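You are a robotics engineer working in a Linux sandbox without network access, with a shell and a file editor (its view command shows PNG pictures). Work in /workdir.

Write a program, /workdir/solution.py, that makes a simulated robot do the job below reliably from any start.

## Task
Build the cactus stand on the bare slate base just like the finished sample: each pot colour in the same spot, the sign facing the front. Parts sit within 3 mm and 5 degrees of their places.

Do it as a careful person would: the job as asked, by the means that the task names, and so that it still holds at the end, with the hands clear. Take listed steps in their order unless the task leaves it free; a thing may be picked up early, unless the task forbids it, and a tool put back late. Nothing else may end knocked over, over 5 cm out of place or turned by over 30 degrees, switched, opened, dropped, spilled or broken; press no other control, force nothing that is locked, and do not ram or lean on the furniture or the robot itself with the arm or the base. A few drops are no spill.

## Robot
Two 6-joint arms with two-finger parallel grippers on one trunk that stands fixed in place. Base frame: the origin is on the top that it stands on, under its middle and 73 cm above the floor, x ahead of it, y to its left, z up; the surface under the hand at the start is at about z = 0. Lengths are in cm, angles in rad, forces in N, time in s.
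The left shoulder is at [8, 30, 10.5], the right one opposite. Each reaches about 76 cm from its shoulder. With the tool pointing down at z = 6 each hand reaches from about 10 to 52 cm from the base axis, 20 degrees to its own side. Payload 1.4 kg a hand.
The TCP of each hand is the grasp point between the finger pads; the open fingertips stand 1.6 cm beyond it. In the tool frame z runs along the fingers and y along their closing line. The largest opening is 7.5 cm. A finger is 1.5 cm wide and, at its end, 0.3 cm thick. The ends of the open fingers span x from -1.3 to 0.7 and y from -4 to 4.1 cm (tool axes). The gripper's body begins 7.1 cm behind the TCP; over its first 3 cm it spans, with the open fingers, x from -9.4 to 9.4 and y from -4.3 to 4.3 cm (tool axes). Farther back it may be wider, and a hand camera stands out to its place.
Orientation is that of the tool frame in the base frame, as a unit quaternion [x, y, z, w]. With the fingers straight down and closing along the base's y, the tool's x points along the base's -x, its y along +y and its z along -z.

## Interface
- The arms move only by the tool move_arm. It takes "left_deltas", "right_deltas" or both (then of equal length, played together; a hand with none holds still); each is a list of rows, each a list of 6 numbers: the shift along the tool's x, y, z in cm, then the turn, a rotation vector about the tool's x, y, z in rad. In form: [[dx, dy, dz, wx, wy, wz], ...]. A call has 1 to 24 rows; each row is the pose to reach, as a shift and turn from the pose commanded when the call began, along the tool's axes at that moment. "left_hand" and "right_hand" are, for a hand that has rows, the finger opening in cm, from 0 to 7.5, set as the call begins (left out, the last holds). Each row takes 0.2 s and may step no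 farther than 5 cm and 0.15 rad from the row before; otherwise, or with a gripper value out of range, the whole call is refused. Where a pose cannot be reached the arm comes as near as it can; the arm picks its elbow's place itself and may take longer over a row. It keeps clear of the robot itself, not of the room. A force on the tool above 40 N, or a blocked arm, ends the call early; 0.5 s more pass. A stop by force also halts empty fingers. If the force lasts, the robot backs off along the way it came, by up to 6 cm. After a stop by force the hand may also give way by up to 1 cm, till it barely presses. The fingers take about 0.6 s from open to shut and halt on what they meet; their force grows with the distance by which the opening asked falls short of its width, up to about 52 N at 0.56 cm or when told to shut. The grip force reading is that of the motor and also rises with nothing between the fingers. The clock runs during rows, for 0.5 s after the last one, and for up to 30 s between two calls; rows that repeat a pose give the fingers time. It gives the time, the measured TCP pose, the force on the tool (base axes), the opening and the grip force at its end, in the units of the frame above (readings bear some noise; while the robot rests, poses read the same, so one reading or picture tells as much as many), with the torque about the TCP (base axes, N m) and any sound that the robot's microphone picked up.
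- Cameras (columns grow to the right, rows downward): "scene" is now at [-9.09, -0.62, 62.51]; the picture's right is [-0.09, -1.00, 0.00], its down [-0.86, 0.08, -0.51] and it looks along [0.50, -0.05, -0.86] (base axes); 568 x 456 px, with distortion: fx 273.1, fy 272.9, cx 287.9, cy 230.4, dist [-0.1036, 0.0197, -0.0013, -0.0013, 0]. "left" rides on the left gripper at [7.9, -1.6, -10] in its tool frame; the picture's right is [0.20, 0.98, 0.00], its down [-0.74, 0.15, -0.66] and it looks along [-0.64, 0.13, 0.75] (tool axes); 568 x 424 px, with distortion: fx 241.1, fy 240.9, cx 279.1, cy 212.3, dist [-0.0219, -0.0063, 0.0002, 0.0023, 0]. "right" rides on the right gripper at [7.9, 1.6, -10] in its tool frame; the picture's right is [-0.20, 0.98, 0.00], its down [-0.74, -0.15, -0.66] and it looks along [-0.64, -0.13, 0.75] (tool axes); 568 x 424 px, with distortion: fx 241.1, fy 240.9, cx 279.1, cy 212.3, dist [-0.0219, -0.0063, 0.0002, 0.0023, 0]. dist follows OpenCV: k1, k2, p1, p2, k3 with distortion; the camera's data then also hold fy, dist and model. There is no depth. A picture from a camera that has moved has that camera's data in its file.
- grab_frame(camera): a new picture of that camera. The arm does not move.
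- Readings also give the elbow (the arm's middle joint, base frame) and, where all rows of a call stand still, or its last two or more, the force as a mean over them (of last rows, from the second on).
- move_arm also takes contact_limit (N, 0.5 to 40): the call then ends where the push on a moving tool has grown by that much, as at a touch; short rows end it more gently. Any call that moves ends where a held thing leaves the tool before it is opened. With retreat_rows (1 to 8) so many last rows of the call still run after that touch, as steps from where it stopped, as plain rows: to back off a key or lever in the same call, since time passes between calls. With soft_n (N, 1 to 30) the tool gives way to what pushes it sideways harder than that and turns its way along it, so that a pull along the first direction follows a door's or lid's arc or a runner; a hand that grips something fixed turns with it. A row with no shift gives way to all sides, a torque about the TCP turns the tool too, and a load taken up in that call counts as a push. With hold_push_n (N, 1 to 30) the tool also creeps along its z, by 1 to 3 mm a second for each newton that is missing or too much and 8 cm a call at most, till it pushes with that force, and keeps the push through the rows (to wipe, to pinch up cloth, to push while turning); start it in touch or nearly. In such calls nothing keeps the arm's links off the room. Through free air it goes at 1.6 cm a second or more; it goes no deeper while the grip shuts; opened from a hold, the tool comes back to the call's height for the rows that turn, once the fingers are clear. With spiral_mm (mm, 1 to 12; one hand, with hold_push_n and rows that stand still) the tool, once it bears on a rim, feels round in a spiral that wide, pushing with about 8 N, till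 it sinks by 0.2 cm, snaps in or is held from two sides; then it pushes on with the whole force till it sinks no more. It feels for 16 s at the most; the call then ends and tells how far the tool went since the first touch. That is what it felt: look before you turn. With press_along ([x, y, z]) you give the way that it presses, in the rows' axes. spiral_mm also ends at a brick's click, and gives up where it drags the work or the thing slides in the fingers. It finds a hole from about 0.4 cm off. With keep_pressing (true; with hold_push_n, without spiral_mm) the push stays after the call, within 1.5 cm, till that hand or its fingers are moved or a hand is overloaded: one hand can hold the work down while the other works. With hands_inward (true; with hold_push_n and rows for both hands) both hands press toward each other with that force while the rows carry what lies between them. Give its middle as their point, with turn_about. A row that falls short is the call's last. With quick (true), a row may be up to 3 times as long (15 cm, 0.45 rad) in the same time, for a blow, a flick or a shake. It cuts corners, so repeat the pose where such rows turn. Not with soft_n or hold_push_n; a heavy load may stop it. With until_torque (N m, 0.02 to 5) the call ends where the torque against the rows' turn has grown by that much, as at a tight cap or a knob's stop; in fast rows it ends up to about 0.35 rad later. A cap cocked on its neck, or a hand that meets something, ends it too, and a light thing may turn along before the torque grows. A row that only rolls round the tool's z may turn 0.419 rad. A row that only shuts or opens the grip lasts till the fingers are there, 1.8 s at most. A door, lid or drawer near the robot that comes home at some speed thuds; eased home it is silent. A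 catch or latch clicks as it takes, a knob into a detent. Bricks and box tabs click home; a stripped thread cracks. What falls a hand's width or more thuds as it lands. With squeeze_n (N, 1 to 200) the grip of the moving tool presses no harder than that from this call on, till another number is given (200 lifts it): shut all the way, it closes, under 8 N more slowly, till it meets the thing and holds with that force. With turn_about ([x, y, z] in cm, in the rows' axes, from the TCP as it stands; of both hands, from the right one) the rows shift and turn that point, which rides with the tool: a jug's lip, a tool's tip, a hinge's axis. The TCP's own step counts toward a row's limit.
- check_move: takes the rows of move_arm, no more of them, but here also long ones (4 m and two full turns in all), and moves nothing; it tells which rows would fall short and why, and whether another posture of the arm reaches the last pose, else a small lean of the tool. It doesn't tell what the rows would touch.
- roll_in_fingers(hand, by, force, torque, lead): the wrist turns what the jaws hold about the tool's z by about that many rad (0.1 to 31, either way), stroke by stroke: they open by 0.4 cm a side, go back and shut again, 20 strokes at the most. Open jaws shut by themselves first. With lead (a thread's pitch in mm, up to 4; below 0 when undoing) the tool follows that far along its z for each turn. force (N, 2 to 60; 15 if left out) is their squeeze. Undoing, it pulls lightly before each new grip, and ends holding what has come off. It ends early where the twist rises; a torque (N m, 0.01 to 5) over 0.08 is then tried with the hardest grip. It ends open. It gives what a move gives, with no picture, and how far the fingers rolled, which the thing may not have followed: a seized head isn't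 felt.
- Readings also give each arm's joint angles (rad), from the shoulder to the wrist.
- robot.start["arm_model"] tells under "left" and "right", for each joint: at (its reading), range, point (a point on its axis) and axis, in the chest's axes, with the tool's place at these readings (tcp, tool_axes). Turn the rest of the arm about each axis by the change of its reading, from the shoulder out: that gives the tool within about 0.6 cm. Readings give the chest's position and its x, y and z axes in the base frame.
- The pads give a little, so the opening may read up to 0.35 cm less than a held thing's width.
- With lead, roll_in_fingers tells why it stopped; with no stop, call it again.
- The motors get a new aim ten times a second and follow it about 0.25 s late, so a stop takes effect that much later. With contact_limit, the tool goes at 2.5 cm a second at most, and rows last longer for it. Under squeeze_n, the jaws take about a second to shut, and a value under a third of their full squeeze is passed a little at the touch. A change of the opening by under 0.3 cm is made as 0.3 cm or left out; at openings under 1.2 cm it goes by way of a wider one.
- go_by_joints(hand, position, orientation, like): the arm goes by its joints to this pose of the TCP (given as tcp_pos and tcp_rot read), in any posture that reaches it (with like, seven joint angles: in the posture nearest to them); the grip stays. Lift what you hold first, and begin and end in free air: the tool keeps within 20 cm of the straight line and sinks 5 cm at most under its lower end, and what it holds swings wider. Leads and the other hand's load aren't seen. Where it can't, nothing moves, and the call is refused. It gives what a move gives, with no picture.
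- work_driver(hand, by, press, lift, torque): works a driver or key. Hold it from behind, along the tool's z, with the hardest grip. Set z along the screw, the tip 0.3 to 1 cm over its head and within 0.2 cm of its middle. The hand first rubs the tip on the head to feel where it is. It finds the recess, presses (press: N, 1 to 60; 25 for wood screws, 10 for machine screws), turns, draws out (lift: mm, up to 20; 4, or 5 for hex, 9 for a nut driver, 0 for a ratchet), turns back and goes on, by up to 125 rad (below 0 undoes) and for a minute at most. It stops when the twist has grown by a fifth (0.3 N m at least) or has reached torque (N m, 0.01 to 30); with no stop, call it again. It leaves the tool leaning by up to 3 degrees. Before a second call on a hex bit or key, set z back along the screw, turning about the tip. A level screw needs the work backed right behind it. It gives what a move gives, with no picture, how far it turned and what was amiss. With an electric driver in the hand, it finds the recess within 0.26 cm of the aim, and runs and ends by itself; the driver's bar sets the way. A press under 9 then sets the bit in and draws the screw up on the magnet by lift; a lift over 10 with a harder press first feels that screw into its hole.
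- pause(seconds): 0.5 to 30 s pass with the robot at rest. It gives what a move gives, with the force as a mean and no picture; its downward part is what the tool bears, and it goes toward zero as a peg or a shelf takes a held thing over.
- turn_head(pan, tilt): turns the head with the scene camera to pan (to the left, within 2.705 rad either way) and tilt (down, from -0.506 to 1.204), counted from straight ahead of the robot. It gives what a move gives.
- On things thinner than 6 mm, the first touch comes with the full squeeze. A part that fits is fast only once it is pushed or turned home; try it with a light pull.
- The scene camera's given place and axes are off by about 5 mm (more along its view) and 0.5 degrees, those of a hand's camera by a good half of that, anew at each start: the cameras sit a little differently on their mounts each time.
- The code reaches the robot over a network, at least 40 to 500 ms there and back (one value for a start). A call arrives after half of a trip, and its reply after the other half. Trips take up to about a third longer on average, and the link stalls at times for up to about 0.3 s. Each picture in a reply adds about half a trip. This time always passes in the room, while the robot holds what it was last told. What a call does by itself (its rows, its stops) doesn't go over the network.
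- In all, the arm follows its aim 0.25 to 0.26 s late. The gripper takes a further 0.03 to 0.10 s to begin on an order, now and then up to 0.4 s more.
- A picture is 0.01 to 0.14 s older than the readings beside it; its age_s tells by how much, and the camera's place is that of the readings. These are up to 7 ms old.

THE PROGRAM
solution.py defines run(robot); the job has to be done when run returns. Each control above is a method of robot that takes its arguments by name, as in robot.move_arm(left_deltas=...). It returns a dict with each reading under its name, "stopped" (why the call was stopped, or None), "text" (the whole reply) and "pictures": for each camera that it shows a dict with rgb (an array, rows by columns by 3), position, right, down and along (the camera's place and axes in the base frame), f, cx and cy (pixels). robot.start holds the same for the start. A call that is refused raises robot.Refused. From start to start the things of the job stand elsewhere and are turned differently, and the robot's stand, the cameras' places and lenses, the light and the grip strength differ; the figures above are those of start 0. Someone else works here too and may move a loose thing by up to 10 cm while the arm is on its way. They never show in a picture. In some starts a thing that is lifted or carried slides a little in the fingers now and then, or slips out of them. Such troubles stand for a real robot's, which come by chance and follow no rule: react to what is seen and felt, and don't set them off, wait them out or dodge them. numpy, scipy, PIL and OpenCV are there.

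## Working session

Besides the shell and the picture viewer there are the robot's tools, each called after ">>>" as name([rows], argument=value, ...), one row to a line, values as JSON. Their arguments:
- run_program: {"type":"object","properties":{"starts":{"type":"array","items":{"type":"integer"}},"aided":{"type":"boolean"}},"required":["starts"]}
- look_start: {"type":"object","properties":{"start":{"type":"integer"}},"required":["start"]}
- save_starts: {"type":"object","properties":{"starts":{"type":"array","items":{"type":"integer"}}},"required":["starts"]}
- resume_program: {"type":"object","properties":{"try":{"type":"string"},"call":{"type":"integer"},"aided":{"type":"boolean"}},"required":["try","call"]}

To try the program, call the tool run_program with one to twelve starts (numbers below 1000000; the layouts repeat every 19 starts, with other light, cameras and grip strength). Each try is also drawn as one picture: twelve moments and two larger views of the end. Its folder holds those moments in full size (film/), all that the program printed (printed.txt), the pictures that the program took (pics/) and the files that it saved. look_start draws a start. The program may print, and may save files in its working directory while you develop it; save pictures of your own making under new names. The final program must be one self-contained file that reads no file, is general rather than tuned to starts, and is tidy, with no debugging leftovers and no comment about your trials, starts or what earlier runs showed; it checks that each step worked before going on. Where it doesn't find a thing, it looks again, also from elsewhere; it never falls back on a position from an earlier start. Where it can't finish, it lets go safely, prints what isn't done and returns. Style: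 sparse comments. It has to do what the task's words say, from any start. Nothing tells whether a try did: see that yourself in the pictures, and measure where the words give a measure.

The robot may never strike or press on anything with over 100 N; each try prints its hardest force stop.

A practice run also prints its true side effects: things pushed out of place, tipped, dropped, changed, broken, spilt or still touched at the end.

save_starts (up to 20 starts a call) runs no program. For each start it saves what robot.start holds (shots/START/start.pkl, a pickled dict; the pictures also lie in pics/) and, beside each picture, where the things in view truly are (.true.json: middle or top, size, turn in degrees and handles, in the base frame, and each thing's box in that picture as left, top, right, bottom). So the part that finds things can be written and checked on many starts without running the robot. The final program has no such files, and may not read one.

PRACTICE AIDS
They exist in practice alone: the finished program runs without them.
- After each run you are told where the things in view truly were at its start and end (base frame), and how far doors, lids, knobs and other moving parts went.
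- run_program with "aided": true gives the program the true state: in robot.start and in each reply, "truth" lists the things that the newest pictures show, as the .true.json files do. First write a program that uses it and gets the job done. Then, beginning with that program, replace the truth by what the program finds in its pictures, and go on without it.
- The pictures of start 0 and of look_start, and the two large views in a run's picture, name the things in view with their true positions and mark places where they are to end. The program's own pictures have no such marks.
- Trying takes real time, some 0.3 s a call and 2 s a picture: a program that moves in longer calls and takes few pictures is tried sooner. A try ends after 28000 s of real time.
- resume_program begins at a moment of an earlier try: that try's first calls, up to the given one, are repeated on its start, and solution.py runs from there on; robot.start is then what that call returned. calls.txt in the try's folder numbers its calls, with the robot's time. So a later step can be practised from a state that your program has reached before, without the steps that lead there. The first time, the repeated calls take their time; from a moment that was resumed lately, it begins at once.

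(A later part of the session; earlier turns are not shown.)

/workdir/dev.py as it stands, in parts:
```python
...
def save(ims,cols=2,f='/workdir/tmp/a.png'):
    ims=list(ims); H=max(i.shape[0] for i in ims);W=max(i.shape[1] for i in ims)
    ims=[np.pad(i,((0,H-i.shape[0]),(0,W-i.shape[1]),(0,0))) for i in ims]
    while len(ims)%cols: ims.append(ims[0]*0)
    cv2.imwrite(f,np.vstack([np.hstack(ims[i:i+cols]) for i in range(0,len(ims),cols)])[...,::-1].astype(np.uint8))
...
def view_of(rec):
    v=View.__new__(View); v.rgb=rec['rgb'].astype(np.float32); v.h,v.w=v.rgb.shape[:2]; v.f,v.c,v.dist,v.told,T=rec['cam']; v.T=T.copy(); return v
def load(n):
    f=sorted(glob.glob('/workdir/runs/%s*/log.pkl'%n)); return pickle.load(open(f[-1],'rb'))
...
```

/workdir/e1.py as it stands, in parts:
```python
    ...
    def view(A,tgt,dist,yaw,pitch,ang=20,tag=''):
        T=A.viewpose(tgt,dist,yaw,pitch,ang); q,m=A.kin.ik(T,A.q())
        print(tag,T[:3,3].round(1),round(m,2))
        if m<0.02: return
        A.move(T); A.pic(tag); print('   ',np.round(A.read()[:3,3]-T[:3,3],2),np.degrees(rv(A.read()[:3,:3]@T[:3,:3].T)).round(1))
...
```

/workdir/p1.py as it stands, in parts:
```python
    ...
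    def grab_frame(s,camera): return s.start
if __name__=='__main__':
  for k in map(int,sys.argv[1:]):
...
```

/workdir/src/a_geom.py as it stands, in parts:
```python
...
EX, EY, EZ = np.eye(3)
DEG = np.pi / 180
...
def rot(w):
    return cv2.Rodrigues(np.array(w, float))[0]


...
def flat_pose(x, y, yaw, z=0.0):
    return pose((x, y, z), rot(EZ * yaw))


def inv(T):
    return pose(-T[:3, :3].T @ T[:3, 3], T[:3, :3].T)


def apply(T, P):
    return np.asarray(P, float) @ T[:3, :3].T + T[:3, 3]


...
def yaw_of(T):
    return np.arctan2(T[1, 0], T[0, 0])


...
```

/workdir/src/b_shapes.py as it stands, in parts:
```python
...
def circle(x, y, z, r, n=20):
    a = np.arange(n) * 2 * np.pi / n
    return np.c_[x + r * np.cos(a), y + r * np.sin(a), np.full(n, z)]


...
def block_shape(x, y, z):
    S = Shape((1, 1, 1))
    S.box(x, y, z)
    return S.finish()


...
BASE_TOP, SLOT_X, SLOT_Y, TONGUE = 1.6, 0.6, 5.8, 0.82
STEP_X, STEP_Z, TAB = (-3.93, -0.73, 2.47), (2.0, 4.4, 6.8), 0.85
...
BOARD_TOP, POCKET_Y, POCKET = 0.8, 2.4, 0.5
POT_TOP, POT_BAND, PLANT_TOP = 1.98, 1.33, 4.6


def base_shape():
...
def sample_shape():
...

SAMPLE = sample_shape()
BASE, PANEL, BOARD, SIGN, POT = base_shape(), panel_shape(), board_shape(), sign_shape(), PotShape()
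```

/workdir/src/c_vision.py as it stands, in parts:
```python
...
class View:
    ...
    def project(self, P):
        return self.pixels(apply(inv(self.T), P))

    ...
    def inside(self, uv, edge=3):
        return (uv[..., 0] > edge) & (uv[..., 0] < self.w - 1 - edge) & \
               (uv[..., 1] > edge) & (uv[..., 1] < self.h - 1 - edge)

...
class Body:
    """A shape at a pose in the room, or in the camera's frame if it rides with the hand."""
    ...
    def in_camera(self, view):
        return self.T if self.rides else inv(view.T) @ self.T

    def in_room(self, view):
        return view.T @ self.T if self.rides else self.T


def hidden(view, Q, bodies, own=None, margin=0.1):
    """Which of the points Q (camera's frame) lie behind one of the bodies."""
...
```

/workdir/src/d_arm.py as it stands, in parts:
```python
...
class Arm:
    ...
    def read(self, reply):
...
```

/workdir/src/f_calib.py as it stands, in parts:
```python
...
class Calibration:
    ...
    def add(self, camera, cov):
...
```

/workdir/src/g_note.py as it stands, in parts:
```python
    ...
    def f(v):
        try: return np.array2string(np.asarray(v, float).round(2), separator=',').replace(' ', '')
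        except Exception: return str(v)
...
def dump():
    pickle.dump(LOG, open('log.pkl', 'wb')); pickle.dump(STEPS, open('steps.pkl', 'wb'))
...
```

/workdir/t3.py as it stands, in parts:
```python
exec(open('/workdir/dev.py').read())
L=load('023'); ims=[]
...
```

View /workdir/tmp/a.png

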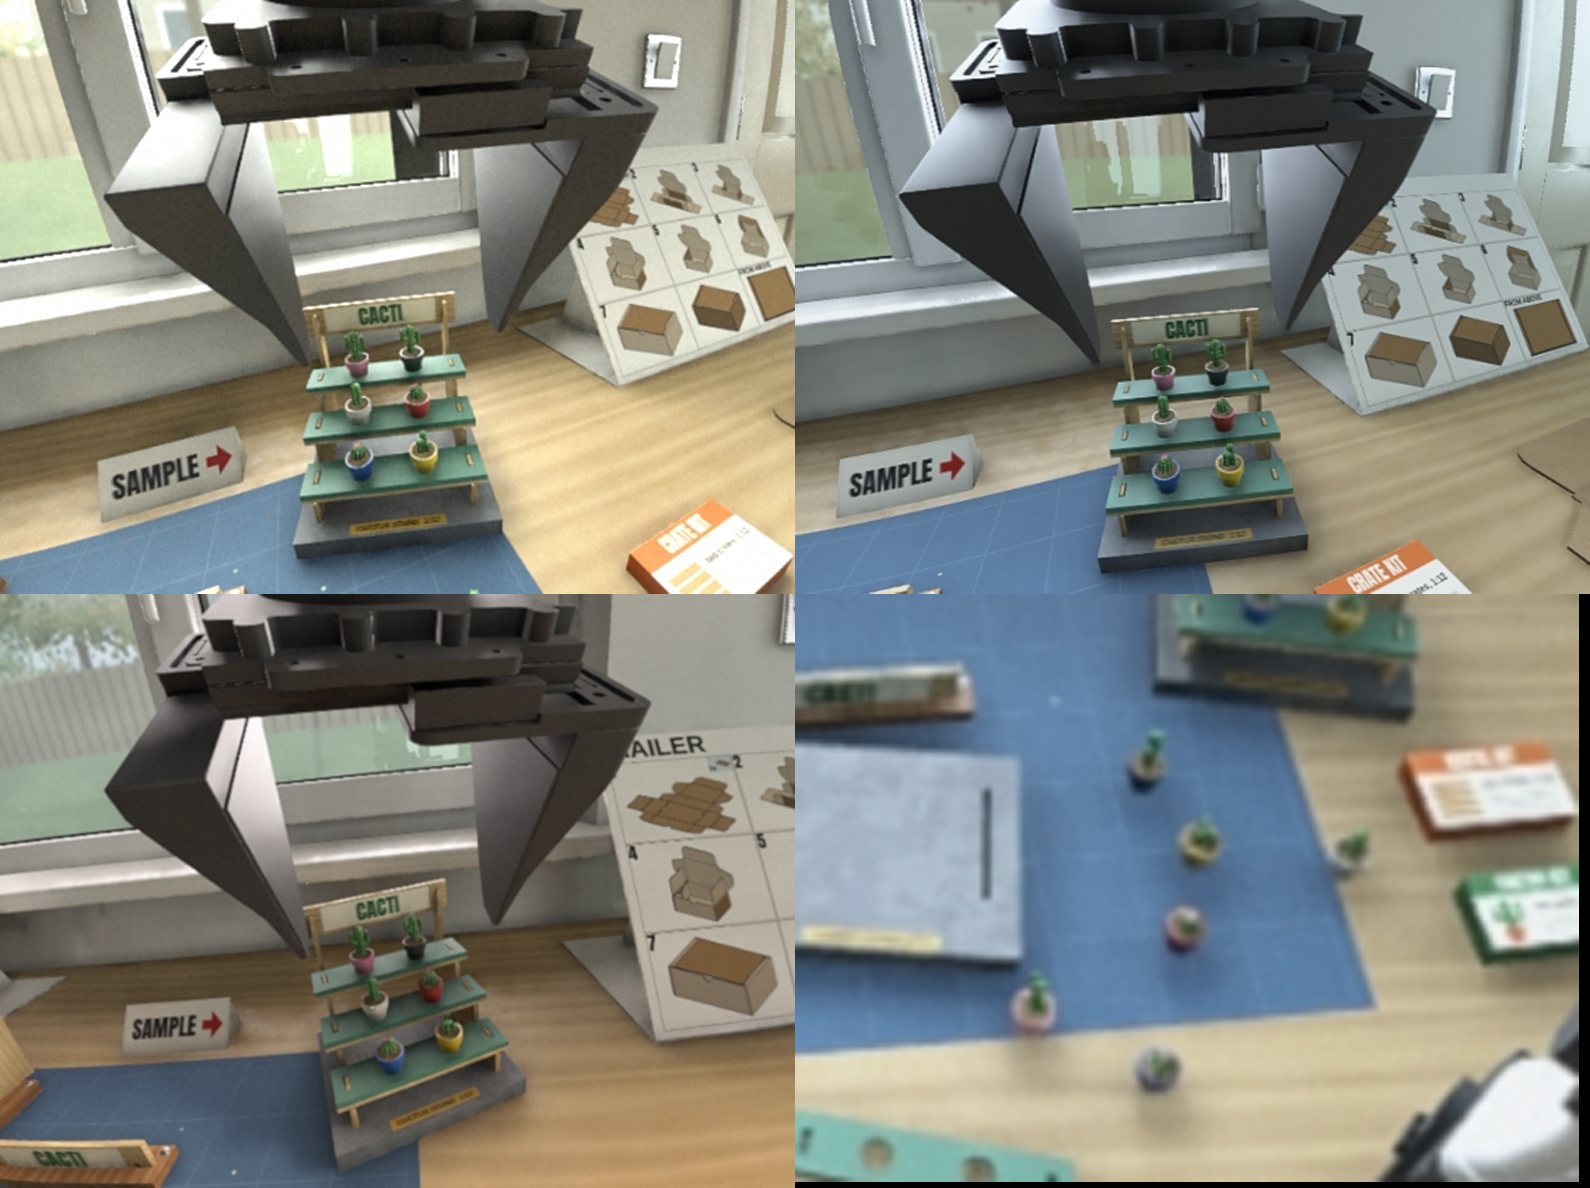

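```bash
cd /workdir && python - <<'E'
s=open('src/b_shapes.py').read()
s=s.replace("SAMPLE = sample_shape()\n","""SAMPLE = sample_shape()
RACK, HOLDER = block_shape((-4.6, 4.6), (-4.6, 4.6), (0, 1.35)), block_shape((-1.2, 1.2), (-7.8, 7.8), (0, 0.85))
""")
open('src/b_shapes.py','w').write(s)
E
cat > src/c_visionz.py <<'E'


# ---------------------------------------------------------------- finding things on the table

LIGHT, WARMTH, GREENNESS, REDNESS = (0.3, 0.4, 0.3), (1, 0, -1), (-0.5, 1, -0.5), (1, -1, 0)


def probes(hue, contrast, points, *ways, signed=True):
    """Pairs of places, the first of which has that much more of a hue than the second."""
    return [(hue, contrast, signed, np.array(p, float), np.add(p, way)) for p in points for way in ways]


def border(hue, contrast, x, y, z, width, signed=True):
    out = []
    for s in (1, -1):
        across, along = np.linspace(0.7 - y, y - 0.7, int(y / 1.2) + 1), np.linspace(0.7 - x, x - 0.7, int(x / 1.5) + 2)
        out += probes(hue, contrast, [(s * (x - width), v, z) for v in across], (2 * s * width, 0, 0), signed=signed)
        out += probes(hue, contrast, [(u, s * (y - width), z) for u in along], (0, 2 * s * width, 0), signed=signed)
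    return out


def patterns():
    label = probes(WARMTH, 0.25, [(-5.67, y, BASE_TOP) for y in (-3, -1.5, 0, 1.5, 3)], (1.1, 0, 0))
    slots = [(x, y, BASE_TOP) for x in (-2.3, -0.4, 1.6, 3.5) for y in (SLOT_Y, -SLOT_Y)]
    base = 2 * label + probes(LIGHT, -0.3, slots, 0.9 * EY, -0.9 * EY) + border(WARMTH, 0.25, 6.3, 7.5, BASE_TOP, 0.9, False)
    pockets = probes(GREENNESS, -0.12, [(0, y, BOARD_TOP) for y in (POCKET_Y, -POCKET_Y)], 1.6 * EY, -1.6 * EY)
    board = pockets + border(GREENNESS, 0.15, 1.5, 6.8, BOARD_TOP, 0.45)
    sample = list(label)
    for x, z in zip(np.array(STEP_X) + SLOT_X, np.array(STEP_Z) + BASE_TOP + BOARD_TOP):
        for s in (1, -1):
            sample += probes(GREENNESS, 0.15, [(x + u, s * 6.4, z) for u in (-1, 1)], s * EY)
            sample += probes(GREENNESS, 0.15, [(x - 1, s * y, z) for y in (0.5, 4.4)], -2.2 * EX)
            sample += probes(GREENNESS, 0.1, [(x, s * 4.4, z)], -s * 2 * EY)[:0]
            sample += probes(GREENNESS, 0.1, [(x + 1, s * 4.4, z)], EX)
    rack = border(REDNESS, 0.2, 4.6, 4.6, 1.35, 0.6)
    tops = [(x, y, z + 1.35) for x, z in zip(STEP_X[:2], STEP_Z) for y in (2.5, -2.5)]
    for x, y, z in tops:
        rack += 2 * probes(LIGHT, 0.2, [(x, y, z + 0.4)], -np.sign(y) * 2 * EY)
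    holder = border(REDNESS, 0.2, 0.9, 7.8, 0.85, 0.5)[:0]
    holder += probes(REDNESS, 0.25, [(-0.9, y, 0.85) for y in np.linspace(-7, 7, 8)], -1.4 * EX)
    holder += probes(REDNESS, 0.1, [(-0.9, y, 0.85) for y in np.linspace(-4, 4, 6)], (0.7, 0, 1.1))
    for s in (1, -1):
        holder += probes(REDNESS, 0.25, [(x, s * 7.3, 0.85) for x in (-0.6, 0, 0.6)], s * EY)
        holder += probes(REDNESS, 0.25, [(0, s * y, 3.0) for y in (3, 6)], 1.2 * EX)
    holder += probes(LIGHT, -0.2, [(-0.2, 0, 1.7)], 3.7 * EY, -3.7 * EY)
    return {BASE: (base, 60), BOARD: (board, 90), SAMPLE: (sample, 60), RACK: (rack, 40), HOLDER: (holder, 40)}


PATTERNS = patterns()


class Chart:
    """A picture laid flat on level planes, so that a pattern can be tried at every place at once."""
    CELL, EDGE = 0.25, 44

    def __init__(self, view, x=(3, 66), y=(-50, 40)):
        self.view, self.log = view, np.log(cv2.GaussianBlur(view.rgb, (0, 0), 0.5) + 12)
        axes = [np.arange(low / self.CELL - self.EDGE, high / self.CELL + self.EDGE) * self.CELL for low, high in (x, y)]
        self.grid, self.levels = np.stack(np.meshgrid(*axes, [0.0], indexing="ij"), -1)[:, :, 0], {}

    def level(self, z, hue=None):
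        if (z, hue) not in self.levels:
            if hue is None:
                uv = self.view.project(self.grid + z * EZ)
                self.levels[z, hue] = self.view.sample(uv, self.log) * self.view.inside(uv, 0)[..., None]
            else:
                self.levels[z, hue] = self.level(z) @ np.float32(hue)
        return self.levels[z, hue]

    def at(self, p, hue=None):
        i, j = np.round(p[:2] / self.CELL).astype(int) + self.EDGE
        level = self.level(round(p[2], 1), hue)
        return level[i:i + len(level) - 2 * self.EDGE, j:j + level.shape[1] - 2 * self.EDGE]

    def peaks(self, score, yaw, apart, least):
        score = cv2.GaussianBlur(score, (0, 0), 0.7)
        top = np.argwhere((score == ndimage.maximum_filter(score, int(2 * apart / self.CELL))) & (score > least))
        found = [(score[i, j], flat_pose(*self.grid[i + self.EDGE, j + self.EDGE, :2], yaw[i, j])) for i, j in top]
        return sorted(found, key=lambda f: -f[0])

    def find(self, shape, least=0.4):
        """Likely poses of a shape on the table, each with a score, the best first."""
        pattern, span = PATTERNS[shape]
        yaws, scores = np.arange(-span, span + 1, 3) * DEG, []
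        for yaw in yaws:
            R, score = rot(EZ * yaw), 0
            for hue, contrast, signed, p, q in pattern:
                d = (self.at(R @ p, hue) - self.at(R @ q, hue)) * np.float32(1 / contrast)
                score = score + np.tanh(d if signed else np.abs(d))
            scores.append(score / len(pattern))
        return self.peaks(np.max(scores, 0), yaws[np.argmax(scores, 0)], 1.5, least)

    def find_pots(self, least=0.1):
        """Small round things that differ from all around them."""
        middle = np.mean([self.at(p) for p in circle(0, 0, 1.7, 0.45, 6)], 0)
        ring = np.array([self.at(p) for p in circle(0, 0, 1.7, 1.9, 16)])
        weigh = np.float32([np.multiply(LIGHT, 0.6), np.multiply(WARMTH, 0.7), np.multiply(GREENNESS, 2)]).T
        contrast = np.sort(np.linalg.norm((ring - middle) @ weigh, axis=-1), 0)[2]
        busy = np.sort(np.linalg.norm((ring - np.roll(ring, 1, 0)) @ weigh, axis=-1), 0)[:11].mean(0)
        score = np.minimum(contrast, 0.3 + 0.2 * contrast) - 2 * busy
        return self.peaks(score, np.zeros_like(score), 1.6, least)
E
cat > s1.py <<'E'
exec(open('/workdir/dev.py').read())
import json
def truth(s):
    L=load('024_start%d'%s); tr=L[0]['truth']+json.load(open(f'/workdir/shots/{s%19}/pics/000_scene.true.json'))['things']; out={}
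    for t in tr:
        if 'yaw' in t: out[(t['name'],tuple(t['centre']))]=t
    return L,list(out.values())
def near(T,tr,word):
    c=[(np.hypot(*(T[:2,3]-t['centre'][:2])),t) for t in tr if word in t['name']]
    if not c: return '?(%d,%d,%d)'%(*T[:2,3],yaw_of(T)/DEG)
    d,t=min(c,key=lambda a:a[0])
    return '%.1f/%d'%(d,(yaw_of(T)/DEG-t['yaw'])%180-90) if d<2.5 else 'X(%d,%d)'%tuple(T[:2,3])
if __name__=='__main__':
  for s in range(19,29):
    L,tr=truth(s); C=Chart(view_of(L[0])); t=time.time(); out=[]
    for sh,w,n in ((SAMPLE,'sample',2),(BASE,'slate',2),(BOARD,'shelf',5),(RACK,'rack',2),(HOLDER,'sign',2)):
        if len(sys.argv)>1 and w not in sys.argv: continue
        out.append(w[:3]+' '+' '.join('%.2f:%s'%(sc,near(T,tr,w)) for sc,T in C.find(sh,0.2)[:n]))
    if 'pot' in sys.argv: out.append('pot '+' '.join('%.2f:%s'%(sc,near(T,tr,'potted').split('/')[0]) for sc,T in C.find_pots(0)[:11]))
    print(s,'%.0fs'%(time.time()-t),' | '.join(out),flush=True)
E
python s1.py; python s1.py pot
```

```text
19 1s sam 0.61:?(55,-28,-29) 0.37:?(49,-25,-26) | sla 0.84:0.3/-2 0.60:X(55,-28) | she 0.66:0.1/1 0.61:0.3/2 0.58:0.1/-3 0.44:X(7,-2) 0.41:X(9,-12) | rac 0.71:?(44,7,-1) 0.52:?(27,-37,-1) | sig 0.85:0.2/-1 0.48:X(41,-11)
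20 1s sam 0.45:?(55,-27,24) 0.29:?(49,-27,24) | sla 0.81:0.2/-1 0.58:X(55,-27) | she 0.63:0.4/-1 0.61:0.4/1 0.55:0.7/4 0.39:X(17,7) 0.38:X(7,5) | rac 0.65:?(43,7,-1) 0.51:?(59,-24,8) | sig 0.86:0.5/-1 0.50:X(41,-13)
21 1s sam 0.56:?(56,-26,-9) 0.29:?(50,-25,-9) | sla 0.81:0.8/0 0.55:X(24,26) | she 0.60:0.8/2 0.59:0.7/0 0.54:0.9/-3 0.39:X(15,-16) 0.38:X(61,-29) | rac 0.70:?(43,7,-1) 0.50:?(31,-36,2) | sig 0.81:0.9/-1 0.45:X(41,-10)
22 1s sam 0.52:?(58,-22,0) 0.28:?(52,-21,3) | sla 0.83:1.0/1 0.56:X(25,26) | she 0.65:0.9/-2 0.63:1.0/-1 0.57:0.6/-1 0.40:X(9,15) 0.39:X(10,5) | rac 0.69:?(45,7,-1) 0.50:?(32,-41,5) | sig 0.84:0.9/-1 0.47:X(42,-3)
23 1s sam 0.66:1.7/-1 0.40:X(42,-30) | sla 0.83:1.0/-1 0.56:X(25,-22) | she 0.61:0.9/4 0.60:0.8/-1 0.54:0.8/4 0.45:X(47,-35) 0.43:X(53,-36) | rac 0.72:?(44,11,2) 0.49:?(32,-39,-10) | sig 0.83:1.0/-1 0.46:X(41,-7)
24 1s sam 0.59:0.8/-2 0.41:X(42,-24) | sla 0.80:0.8/0 0.57:X(48,-26) | she 0.57:0.8/1 0.53:0.7/3 0.52:0.8/2 0.44:X(53,-29) 0.39:X(47,-27) | rac 0.65:?(44,7,-1) 0.46:?(52,-30,-7) | sig 0.83:0.8/-1 0.46:X(41,-10)
25 1s sam 0.67:0.4/0 0.36:X(40,-31) | sla 0.80:0.5/0 0.57:X(24,26) | she 0.64:0.5/-1 0.61:0.4/1 0.52:0.8/-2 0.41:X(61,-45) 0.41:X(51,-38) | rac 0.67:?(44,7,-1) 0.50:?(31,-42,-10) | sig 0.81:0.6/-1 0.46:X(41,-10)
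26 1s sam 0.49:0.7/0 0.41:X(17,8) | sla 0.85:0.7/1 0.57:X(25,25) | she 0.75:0.6/0 0.70:0.6/2 0.58:0.5/1 0.42:X(13,11) 0.42:X(16,1) | rac 0.77:?(45,7,-1) 0.50:?(32,-36,2) | sig 0.82:0.6/-1 0.47:X(26,-9)
27 1s sam 0.43:?(51,-22,9) 0.30:?(45,-21,12) | sla 0.83:0.4/0 0.56:X(25,30) | she 0.68:0.3/2 0.60:0.4/-1 0.60:0.4/-1 0.41:X(18,13) 0.41:X(8,13) | rac 0.74:?(43,11,-1) 0.49:?(56,-19,-1) | sig 0.85:0.0/-1 0.50:X(41,1)
28 1s sam 0.49:1.0/2 0.30:X(16,9) | sla 0.87:0.5/0 0.56:X(25,-7) | she 0.69:0.4/0 0.69:0.5/1 0.68:0.3/0 0.43:X(25,-40) 0.42:X(21,15) | rac 0.77:?(44,7,2) 0.53:?(27,-36,-1) | sig 0.85:0.5/-1 0.44:X(41,-3)
19 0s pot 0.42:X(55,-12) 0.37:X(41,35) 0.36:0.4 0.33:1.9 0.32:1.0 0.31:X(26,-46) 0.31:0.9 0.29:0.2 0.28:X(29,39) 0.28:X(21,-44) 0.28:X(34,-46)
20 0s pot 0.40:X(54,-12) 0.35:X(40,34) 0.34:0.3 0.34:0.8 0.34:X(28,39) 0.31:X(26,-46) 0.30:1.8 0.30:1.0 0.28:0.2 0.28:X(14,-35) 0.24:X(56,-32)
21 0s pot 0.39:X(54,-11) 0.35:X(40,35) 0.34:1.0 0.33:0.9 0.33:1.0 0.28:X(25,-45) 0.27:X(13,-34) 0.27:1.8 0.27:0.1 0.24:0.9 0.24:X(25,-38)
22 0s pot 0.37:X(55,-11) 0.33:0.9 0.33:X(41,35) 0.32:1.1 0.32:1.2 0.31:1.1 0.29:0.8 0.28:X(26,-44) 0.27:1.0 0.27:X(14,-34) 0.24:X(34,-45)
23 0s pot 0.38:0.8 0.35:X(55,-8) 0.35:X(41,39) 0.30:1.8 0.30:2.1 0.30:X(26,-42) 0.29:1.3 0.28:X(53,-38) 0.27:X(4,33) 0.26:X(60,-40) 0.26:X(21,-41)
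24 0s pot 0.38:X(55,-11) 0.34:0.9 0.33:X(41,35) 0.31:0.8 0.30:0.8 0.30:0.9 0.27:X(26,-45) 0.25:X(53,-31) 0.24:X(47,-29) 0.24:X(14,-33) 0.24:X(5,-33)
25 0s pot 0.38:X(54,-11) 0.34:0.3 0.33:X(40,35) 0.32:0.1 0.31:0.2 0.29:X(60,-44) 0.28:X(26,-45) 0.27:X(14,-35) 0.26:X(28,39) 0.26:X(61,-39) 0.25:X(50,-39)
26 0s pot 0.37:X(55,-12) 0.37:X(41,35) 0.35:0.6 0.34:2.2 0.34:X(29,39) 0.31:0.7 0.28:X(26,-45) 0.27:1.9 0.26:X(53,-40) 0.25:X(47,-37) 0.25:X(23,-45)
27 0s pot 0.39:X(55,-7) 0.35:X(40,39) 0.35:0.5 0.34:2.1 0.34:0.6 0.32:1.2 0.31:0.6 0.30:X(26,-41) 0.26:X(15,-35) 0.25:X(58,-26) 0.25:X(25,-47)
28 0s pot 0.38:X(55,-11) 0.34:0.6 0.33:X(41,35) 0.32:1.6 0.30:X(26,-45) 0.29:X(14,-34) 0.28:X(26,-39) 0.28:X(56,-37) 0.27:0.9 0.25:X(34,-45) 0.24:0.8
```

```bash
cd /workdir && python - <<'E'
import sys; sys.argv=['x']
exec(open('s1.py').read().split("if __name__")[0])
ims=[]
for col in ('red','pink','yellow','blue','black','white'):
  for s in range(19,29):
    L,tr=truth(s); v=view_of(L[0]); t=[t for t in tr if t['name'].startswith(col+'-pot')][0]
    u,w=np.round(v.project(np.r_[t['centre'][:2],2.0])).astype(int)
    ims.append(cv2.resize(L[0]['rgb'][w-14:w+14,u-13:u+13],None,fx=6,fy=6,interpolation=cv2.INTER_CUBIC))
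save(ims,10)
E
```

```text
(no output)
```

View /workdir/tmp/a.png

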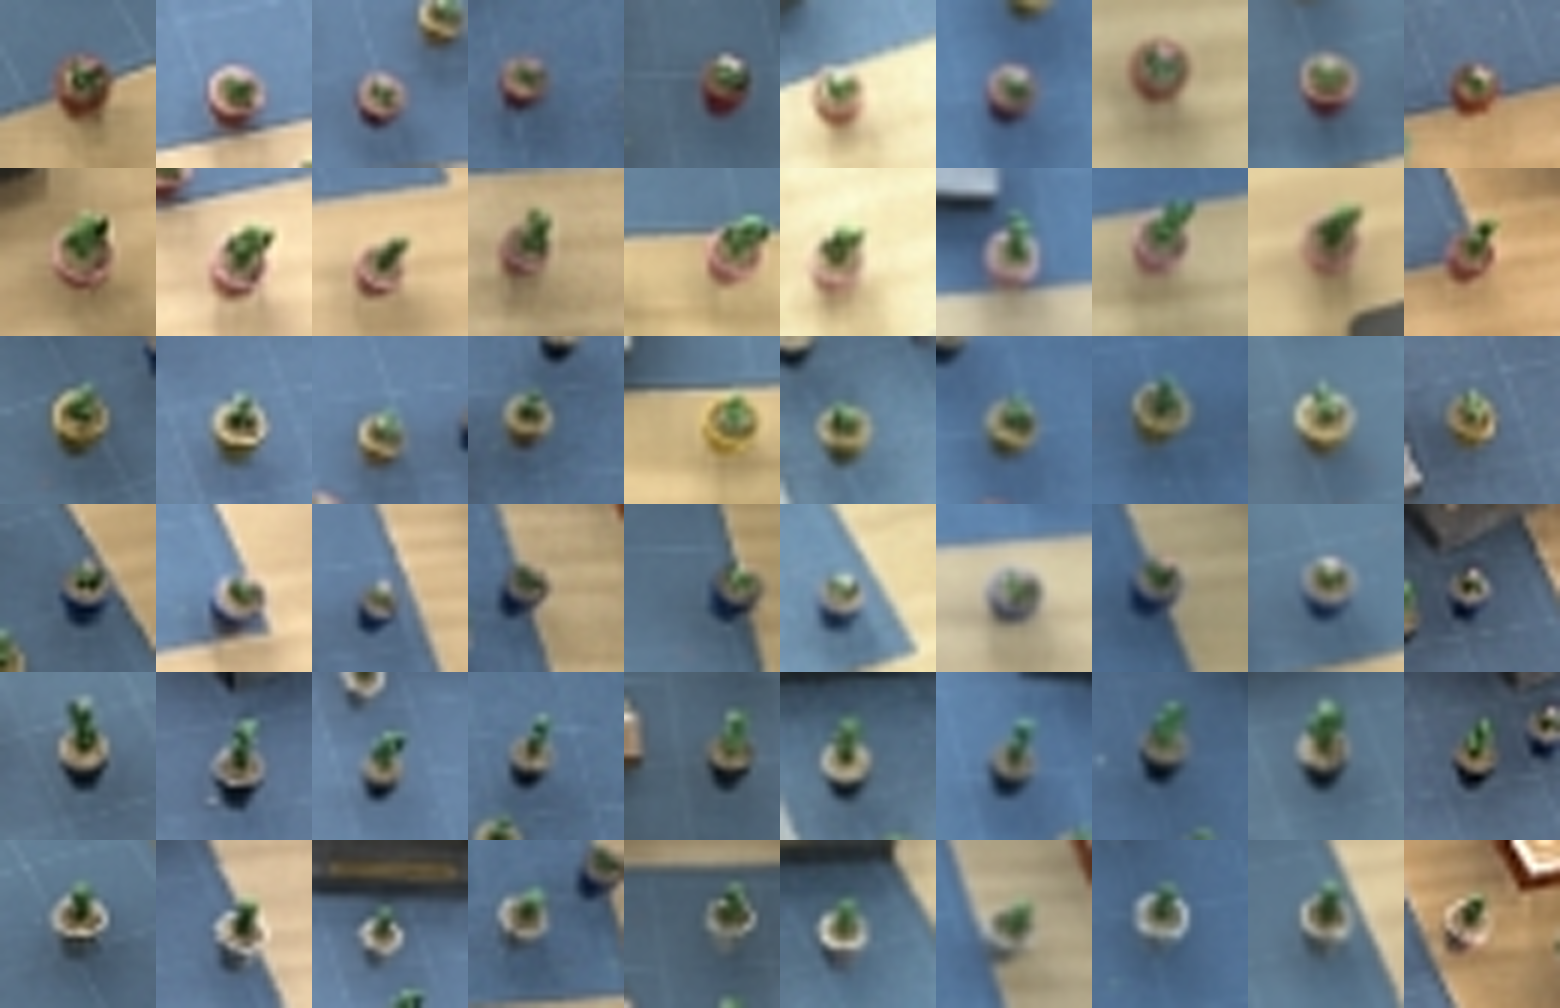

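```bash
cd /workdir && cat > s2.py <<'E'
import sys; args=sys.argv; sys.argv=['x']
exec(open('s1.py').read().split("if __name__")[0])
data=[]
for s in range(19,29):
    L,tr=truth(s)
    for r in L[:2]: data.append((s,view_of(r),tr))
def feats(C):
    W=np.float32([np.multiply(LIGHT,.6),np.multiply(WARMTH,.7),np.multiply(GREENNESS,2)]).T
    ring=lambda z,r,n=12: np.array([C.at(p) for p in circle(0,0,z,r,n)])
    rim,near,far=ring(1.8,.75),ring(1.5,1.8),ring(1.5,2.8)
    dif=lambda a,b: np.linalg.norm((a-b)@W,axis=-1)
    plant=np.mean([C.at(np.array([0,0,z])) for z in (2.2,2.6)],0)
    G=np.float32(GREENNESS); Rd=np.float32(REDNESS); Li=np.float32(LIGHT)
    F={}
    F['edge']=np.tanh(dif(rim,near)/.25).mean(0)
    F['edgemin']=np.tanh(np.sort(dif(rim,near),0)[2]/.25)
    F['plain']=np.tanh(dif(near,far)/.15).mean(0)
    F['plain2']=np.tanh(np.sort(dif(near,far),0)[:8].mean(0)/.1)
    F['round']=np.tanh(dif(near,np.roll(near,1,0))/.15).mean(0)
    F['g_rim']=np.tanh((plant-rim)@G/.15).mean(0)
    F['g_near']=np.tanh((plant-near)@G/.15).mean(0)
    F['r_rim']=np.tanh((rim-plant)@Rd/.15).mean(0)
    F['l_rim']=np.tanh((rim-plant)@Li/.3).mean(0)
    F['g_abs']=np.tanh(plant@G/.2)
    F['r_abs']=np.tanh(plant@Rd/.3)
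    F['dark']=np.tanh((near-rim)@Li/.3).mean(0)
    F['pl']=np.tanh(dif(plant,near)/.25).mean(0)
    return F
X=[];Y=[];meta=[]
for n,(s,v,tr) in enumerate(data):
    C=Chart(v); F=feats(C); sc=F['edge']-F['plain']+F['g_near']*.5+.5*F['g_rim']
    pots=np.array([t['centre'][:2] for t in tr if 'potted' in t['name']])
    pk=C.peaks(sc,sc*0,1.4,-.2)[:80]; got=set()
    for a,T in pk:
        i,j=np.round((T[:2,3]-[3,-50])/.25).astype(int); d=np.linalg.norm(pots-T[:2,3],axis=1)
        y=d.min()<1.5 and d.argmin() not in got
        if y: got.add(d.argmin())
        elif d.min()<2.2: continue
        X.append([F[k][i,j] for k in F]);Y.append(y);meta.append((n,s,*T[:2,3].round(),a))
    if len(got)<6: print('missed',s,6-len(got))
X=np.array(X);Y=np.array(Y); pickle.dump((X,Y,meta,list(F)),open('tmp/pot.pkl','wb'))
from scipy.optimize import minimize
def train(cols,lam=.02):
    A=np.c_[X[:,cols],np.ones(len(X))]
    r=minimize(lambda w:np.logaddexp(0,-(2*Y-1)*(A@w)).sum()+lam*(w[:-1]**2).sum(),np.zeros(A.shape[1])); return r.x,r.fun,A@r.x
keys=list(F); cols=[]
for _ in range(7):
    k=min([k for k in range(len(keys)) if k not in cols],key=lambda k:train(cols+[k])[1]); cols.append(k); w,f,z=train(cols)
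    print(dict(zip([keys[c] for c in cols],w.round(1).tolist())),w[-1].round(1),round(f,1),'pos',np.sort(z[Y])[:4].round(1),'neg',np.sort(z[~Y])[-5:].round(1))
print([tuple(map(int,meta[i][1:4])) for i in np.argsort(-np.where(Y,-99,z))[:14]]); print([tuple(map(int,meta[i][1:4])) for i in np.argsort(np.where(Y,z,99))[:6]])
E
python s2.py
```

```text
missed 23 2
{'g_rim': 14.0} -10.9 157.5 pos [-3.1 -3.  -3.  -2.7] neg [0.8 1.2 1.3 1.4 1.7]
{'g_rim': 13.9, 'round': -11.7} -4.7 107.2 pos [-3.3 -1.8 -1.8 -1.7] neg [1.4 1.9 2.  2.1 2.8]
{'g_rim': 13.8, 'round': -11.7, 'edgemin': 8.2} -9.6 76.6 pos [-6.  -2.7 -2.  -1.2] neg [0.9 1.  1.3 2.  2.1]
{'g_rim': 12.7, 'round': -13.8, 'edgemin': 8.8, 'l_rim': 2.6} -9.6 67.4 pos [-5.3 -2.4 -2.4 -2.1] neg [0.3 0.3 0.5 0.8 3.2]
{'g_rim': 17.6, 'round': -12.6, 'edgemin': 7.9, 'l_rim': 3.0, 'g_abs': -7.6} -7.1 60.4 pos [-4.4 -2.2 -1.7 -1.2] neg [0.2 0.2 0.3 0.7 2.3]
{'g_rim': 17.8, 'round': -8.1, 'edgemin': 7.9, 'l_rim': 3.4, 'g_abs': -8.1, 'plain2': -5.6} -6.7 54.3 pos [-3.8 -1.9 -1.8 -1. ] neg [0.4 0.5 0.5 0.9 1.2]
{'g_rim': 14.8, 'round': -7.5, 'edgemin': 8.0, 'l_rim': 3.7, 'g_abs': -12.0, 'plain2': -5.2, 'g_near': 5.6} -6.8 51.6 pos [-3.5 -1.6 -1.4 -1.3] neg [0.2 0.3 0.7 0.7 1.3]
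[(19, 34, 2), (20, 40, 35), (19, 64, -29), (20, 28, 40), (20, 40, 35), (24, 42, 36), (26, 22, -42), (28, 26, -45), (20, 62, -28), (28, 41, 35), (23, 26, -42), (28, 22, -44), (28, 26, -45), (20, 26, -46)]
[(25, 28, -33), (25, 28, -33), (28, 38, -28), (24, 18, -17), (24, 23, -29), (21, 26, -30)]
```

```bash
cd /workdir && python - <<'E'
s=open('s2.py').read()
s=s.replace("    return F\n","""    F['round2']=np.tanh(np.sort(dif(near,np.roll(near,1,0)),0)[:8].mean(0)/.08)
    F['farround']=np.tanh(np.sort(dif(far,np.roll(far,1,0)),0)[:8].mean(0)/.08)
    F['plmin']=np.tanh(np.sort(dif(plant,near),0)[1]/.3)
    body=np.mean([plant,rim.mean(0)],0)
    F['bodymin']=np.tanh(np.sort(dif(body,near),0)[1]/.25)
    F['anymin']=np.tanh(np.sort(np.maximum(dif(rim,near),dif(plant,near)),0)[1]/.3)
    F['g_rimmin']=np.tanh(np.sort((plant-rim)@G,0)[3]/.1)
    F['g_nearmin']=np.tanh(np.sort((plant-near)@G,0)[1]/.1)
    F['green']=np.tanh(np.minimum((rim-plant)@Rd,(plant-rim)@np.float32([0,1,-1])).mean(0)/.1)
    F['green2']=np.tanh((np.minimum(-plant@Rd,plant@np.float32([0,1,-1]))-np.minimum(-near@Rd,near@np.float32([0,1,-1])).mean(0))/.25)
    F['sat']=np.tanh(np.abs(near@np.float32(WARMTH)).mean(0)/.3)
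    return F
""").replace("y=d.min()<1.5","y=d.min()<2.1").replace("elif d.min()<2.2: continue","elif d.min()<2.6 or hidden(v,apply(inv(v.T),[apply(T,(0,0,1.7))]),known)[0]: continue")
s=s.replace("    pots=np","    known=[Body(sh,T) for sh,n in ((SAMPLE,1),(BASE,1),(BOARD,3)) for _,T in C.find(sh)[:n]]\n    pots=np")
open('s2.py','w').write(s)
E
python s2.py
```

```text
{'g_rimmin': 11.7} -10.1 134.8 pos [-3.6 -3.4 -2.9 -2.7] neg [0.8 1.  1.1 1.2 1.3]
{'g_rimmin': 10.1, 'sat': 14.7} -19.3 81.9 pos [-2.9 -2.9 -2.1 -1.8] neg [1.3 2.  2.  2.9 3.5]
{'g_rimmin': 9.4, 'sat': 13.5, 'edgemin': 7.9} -22.4 54.7 pos [-4.3 -2.  -1.9 -1.8] neg [0.8 0.8 1.1 1.5 1.7]
{'g_rimmin': 9.3, 'sat': 12.3, 'edgemin': 9.4, 'plain2': -8.0} -18.7 40.9 pos [-4.5 -2.8 -1.3 -0.8] neg [-0.   0.1  0.4  0.9  1.1]
{'g_rimmin': 9.6, 'sat': 12.2, 'edgemin': 7.5, 'plain2': -6.4, 'farround': -4.3} -16.2 37.4 pos [-3.2 -2.6 -1.2 -0.7] neg [-0.4 -0.   0.4  0.4  0.8]
{'g_rimmin': 3.9, 'sat': 12.1, 'edgemin': 7.1, 'plain2': -5.5, 'farround': -5.6, 'g_rim': 7.9} -16.6 34.4 pos [-3.3 -2.4 -0.9 -0.8] neg [-0.4 -0.2  0.2  0.4  1. ]
{'g_rimmin': 6.5, 'sat': 11.9, 'edgemin': 6.3, 'plain2': -5.3, 'farround': -5.8, 'g_rim': 9.8, 'g_abs': -5.7} -14.8 30.9 pos [-2.8 -1.8 -0.7 -0.2] neg [-0.5 -0.2  0.   0.3  0.5]
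[(28, 26, -45), (19, 41, 40), (28, 26, -45), (25, 40, 35), (28, 22, -38), (23, 26, -42), (19, 34, 2), (20, 30, 4), (20, 40, 40), (26, 42, 35), (28, 26, -38), (28, 22, -38), (20, 30, 4), (20, 40, 35)]
[(25, 28, -33), (24, 18, -17), (25, 28, -33), (25, 17, -20), (28, 37, -27), (25, 17, -20)]
```

```bash
cd /workdir && python - <<'E'
s=open('src/c_visionz.py').read()
a=s.index("def patterns():"); b=s.index("class Chart:")
s=s[:a]+'''def stand_pattern(panels=(), levels=()):
    """A base with panels on these sides and boards on these levels."""
    out = 2 * probes(WARMTH, 0.25, [(-5.67, y, BASE_TOP) for y in (-3, -1.5, 0, 1.5, 3)], 1.1 * EX)
    slots = [(x, s * SLOT_Y, BASE_TOP) for x in (-2.3, -0.4, 1.6, 3.5) for s in (1, -1) if s not in panels]
    out += probes(LIGHT, -0.3, slots, 0.9 * EY, -0.9 * EY)
    out += [p for p in border(WARMTH, 0.25, 6.3, 7.5, BASE_TOP, 0.9, False) if not levels or p[3][0] < -3]
    for k, s in itertools.product(levels, (1, -1)):
        x, z = STEP_X[k] + SLOT_X, STEP_Z[k] + BASE_TOP + BOARD_TOP
        out += probes(GREENNESS, 0.15, [(x + u, s * 6.4, z) for u in (-1, 1)], s * EY)
        out += probes(GREENNESS, 0.15, [(x - 1, s * y, z) for y in (0.5, 4.4)], -2.2 * EX)
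        out += probes(GREENNESS, 0.1, [(x + 1, s * 4.4, z)], EX)
    return out


def board_pattern():
    pockets = probes(GREENNESS, -0.12, [(0, y, BOARD_TOP) for y in (POCKET_Y, -POCKET_Y)], 1.6 * EY, -1.6 * EY)
    return pockets + border(GREENNESS, 0.15, 1.5, 6.8, BOARD_TOP, 0.45)


def rack_pattern():
    out = border(REDNESS, 0.2, 4.6, 4.6, RACK_TOP, 0.6)
    for (x, z), s in itertools.product(zip(STEP_X[:2], STEP_Z), (1, -1)):
        out += 2 * probes(LIGHT, 0.2, [(x, s * RACK_Y, RACK_TOP + z + 0.4)], -2 * s * EY)
    return out


def holder_pattern():
    out = probes(REDNESS, 0.25, [(-0.9, y, 0.85) for y in np.linspace(-7, 7, 8)], -1.4 * EX)
    out += probes(REDNESS, 0.1, [(-0.9, y, 0.85) for y in np.linspace(-4, 4, 6)], (0.7, 0, 1.1))
    for s in (1, -1):
        out += probes(REDNESS, 0.25, [(x, s * 7.3, 0.85) for x in (-0.6, 0, 0.6)], s * EY)
        out += probes(REDNESS, 0.25, [(0, s * y, 3.0) for y in (3, 6)], 1.2 * EX)
    return out + probes(LIGHT, -0.2, [(-0.2, 0, 1.7)], 3.7 * EY, -3.7 * EY)


'''+s[b:]
a=s.index("    def find(self")
s=s[:a]+'''    def find(self, pattern, span, least):
        """Likely poses of a pattern that is turned by up to span degrees, with their scores, the best first."""
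        yaws, scores = np.arange(-span, span + 1, 3) * DEG, []
        for yaw in yaws:
            R, score = rot(EZ * yaw), 0
            for hue, contrast, signed, p, q in pattern:
                d = (self.at(R @ p, hue) - self.at(R @ q, hue)) * np.float32(1 / contrast)
                score = score + np.tanh(d if signed else np.abs(d))
            scores.append(score / len(pattern))
        return self.peaks(np.max(scores, 0), yaws[np.argmax(scores, 0)], 1.5, least)

    def find_pots(self, least):
        """Discs with a green middle that stand out from the bare table or mat all round."""
        def differ(a, b):
            hues = np.float32([LIGHT, WARMTH, GREENNESS]).T * np.float32([0.6, 0.7, 2])
            return np.sort(np.linalg.norm((a - b) @ hues, axis=-1), 0)

        rim, near, far = (np.array([self.at(p) for p in circle(0, 0, z, r, 12)])
                          for z, r in ((1.8, 0.75), (1.5, 1.8), (1.5, 2.8)))
        plant = (self.at(2.2 * EZ) + self.at(2.6 * EZ)) / 2
        green = np.tanh(np.sort((plant - rim) @ np.float32(GREENNESS), 0)[3] / 0.1)
        edged = np.tanh(differ(rim, near)[2] / 0.25)
        tinted = np.tanh(np.abs(near @ np.float32(WARMTH)).mean(0) / 0.3)
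        busy = np.tanh(differ(near, far)[:8].mean(0) / 0.1)
        score = (green + edged + 1.2 * tinted - 0.8 * busy) / 3
        return self.peaks(score, np.zeros_like(score), 1.6, least)


def pot_tint(view, pot):
    """The colour of a pot's near wall, as numbers that lie close together for pots of one colour."""
    eye = inv(pot.in_camera(view))[:3, 3]
    P = [(r * np.cos(a), r * np.sin(a), z) for a in np.arctan2(eye[1], eye[0]) + np.linspace(-0.7, 0.7, 7)
         for r, z in ((0.8, 0.8), (0.83, 1.0), (1.0, 1.5), (1.0, 1.65))]
    colour = np.log(view.sample(view.project(apply(pot.in_room(view), P))) + 12)
    return np.median(colour @ np.array([LIGHT, WARMTH, REDNESS]).T, 0) * [0.7, 0.7, 1]
'''
open('src/c_visionz.py','w').write(s)
s=open('src/b_shapes.py').read()
s=s.replace("POT_TOP, POT_BAND, PLANT_TOP = 1.98, 1.33, 4.6\n","POT_TOP, POT_BAND, PLANT_TOP = 1.98, 1.33, 4.6\nRACK_TOP, RACK_Y, HOLDER_FLOOR = 1.35, 2.5, 0.3\n").replace("(-4.6, 4.6), (0, 1.35))","(-4.6, 4.6), (0, RACK_TOP))")
open('src/b_shapes.py','w').write(s)
s=open('s1.py').read()
s=s.replace("for sh,w,n in ((SAMPLE,'sample',2),(BASE,'slate',2),(BOARD,'shelf',5),(RACK,'rack',2),(HOLDER,'sign',2)):","for sh,w,n in ((stand_pattern((1,-1),(0,1,2)),'sample',3),):").replace("C.find(sh,0.2)","C.find(sh,60,0.2)").replace("C.find_pots(0)[:11]","C.find_pots(0.3)[:12]")
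open('s1.py','w').write(s)
E
python s1.py; python s1.py pot; grep -h "grip" runs/019*/log.txt
```

```text
19 1s sam 0.66:?(55,-28,-29) 0.42:?(25,4,0) 0.40:?(11,-6,12)
20 1s sam 0.53:?(55,-27,24) 0.38:?(47,-5,-9) 0.37:?(24,10,-21)
21 1s sam 0.62:?(56,-26,-9) 0.37:?(47,-5,-12) 0.37:?(48,-3,6)
22 0s sam 0.58:?(58,-22,0) 0.38:?(25,10,0) 0.38:?(48,-5,-12)
23 0s sam 0.67:1.7/-1 0.40:X(25,10) 0.40:X(25,9)
24 0s sam 0.65:0.8/-2 0.40:X(42,-25) 0.40:X(25,6)
25 0s sam 0.70:0.4/0 0.37:X(25,-24) 0.36:X(48,-5)
26 0s sam 0.54:0.7/0 0.48:X(17,8) 0.38:X(25,-24)
27 0s sam 0.52:?(51,-22,12) 0.35:?(48,-1,-12) 0.35:?(48,1,6)
28 0s sam 0.55:1.0/-1 0.42:X(17,9) 0.38:X(48,-5)
19 0s pot 0.82:0.1 0.81:0.4 0.81:0.5 0.80:0.8 0.72:0.3 0.71:0.4 0.61:X(63,-28) 0.58:X(21,-38) 0.58:X(61,-33) 0.56:X(40,39) 0.56:X(26,-45) 0.53:X(25,-40)
20 0s pot 0.78:0.2 0.78:0.2 0.76:0.3 0.74:0.2 0.73:0.3 0.70:0.5 0.54:X(21,-38) 0.49:X(28,39) 0.48:X(63,-33) 0.48:X(40,39) 0.47:X(25,-45) 0.47:X(29,4)
21 0s pot 0.76:0.9 0.74:0.8 0.74:0.6 0.69:0.6 0.68:1.0 0.60:0.9 0.55:X(20,-37) 0.50:X(25,-44) 0.48:X(24,-38) 0.46:X(40,35) 0.44:X(32,3) 0.43:X(63,-27)
22 0s pot 0.81:1.0 0.78:1.1 0.75:0.8 0.75:0.9 0.73:0.9 0.69:1.1 0.52:X(21,-37) 0.52:X(26,-44) 0.48:X(65,-27) 0.47:X(26,-38) 0.45:X(40,5) 0.45:X(23,3)
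23 0s pot 0.75:1.2 0.74:1.6 0.74:1.4 0.73:1.3 0.69:1.0 0.66:1.3 0.58:X(21,-35) 0.58:X(54,-39) 0.55:X(26,-42) 0.53:X(55,-33) 0.52:X(25,-35) 0.51:X(61,-41)
24 0s pot 0.77:0.9 0.76:0.8 0.76:0.9 0.65:0.8 0.59:1.0 0.58:1.2 0.53:X(53,-32) 0.52:X(62,-29) 0.52:X(21,-37) 0.50:X(55,-26) 0.49:X(25,-37) 0.48:X(49,-24)
25 0s pot 0.82:0.3 0.81:0.3 0.78:0.2 0.67:0.2 0.61:0.4 0.58:0.3 0.52:X(46,-33) 0.50:X(58,-43) 0.49:X(39,35) 0.47:X(52,-35) 0.45:X(25,-38) 0.45:X(21,-38)
26 0s pot 0.83:0.7 0.81:0.6 0.80:0.9 0.73:0.6 0.69:0.9 0.66:0.6 0.55:X(41,34) 0.53:X(60,-45) 0.50:X(22,-38) 0.50:X(51,-33) 0.48:X(25,6) 0.47:X(38,12)
27 0s pot 0.79:0.3 0.77:0.7 0.73:0.5 0.73:0.4 0.70:0.4 0.66:0.5 0.54:X(59,-26) 0.54:X(65,-21) 0.53:X(21,-33) 0.51:X(26,-40) 0.49:X(25,-34) 0.49:X(58,-21)
28 0s pot 0.80:0.7 0.78:0.7 0.74:0.7 0.68:0.6 0.63:0.8 0.63:X(21,-37) 0.62:X(26,-45) 0.59:X(26,-39) 0.57:0.7 0.55:X(62,-33) 0.50:X(21,-44) 0.49:X(23,-39)
24 grip l w=0.34 e=[0.18,-0.04,-0.03,-0.39,0.1,0.07] f=[1.4,-0.6,0.8]
59 grip r w=0.34 e=[0.08,0.07,0.1,0.53,-0.37,0.12] f=[-3.,-1.7,0.5]
98 grip l w=2.92 e=[0.08,-0.3,-0.01,-0.89,-0.18,0.14] f=[-0.8,0.8,-0.2]
127 grip l w=2.92 e=[-0.11,-0.11,-0.12,-0.51,-0.11,0.05] f=[0.7,-0.1,1.3]
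152 grip r w=0. e=[0.06,0.51,-0.89,1.1,-0.08,0.13] f=[-0.2,2.5,1.2]
```

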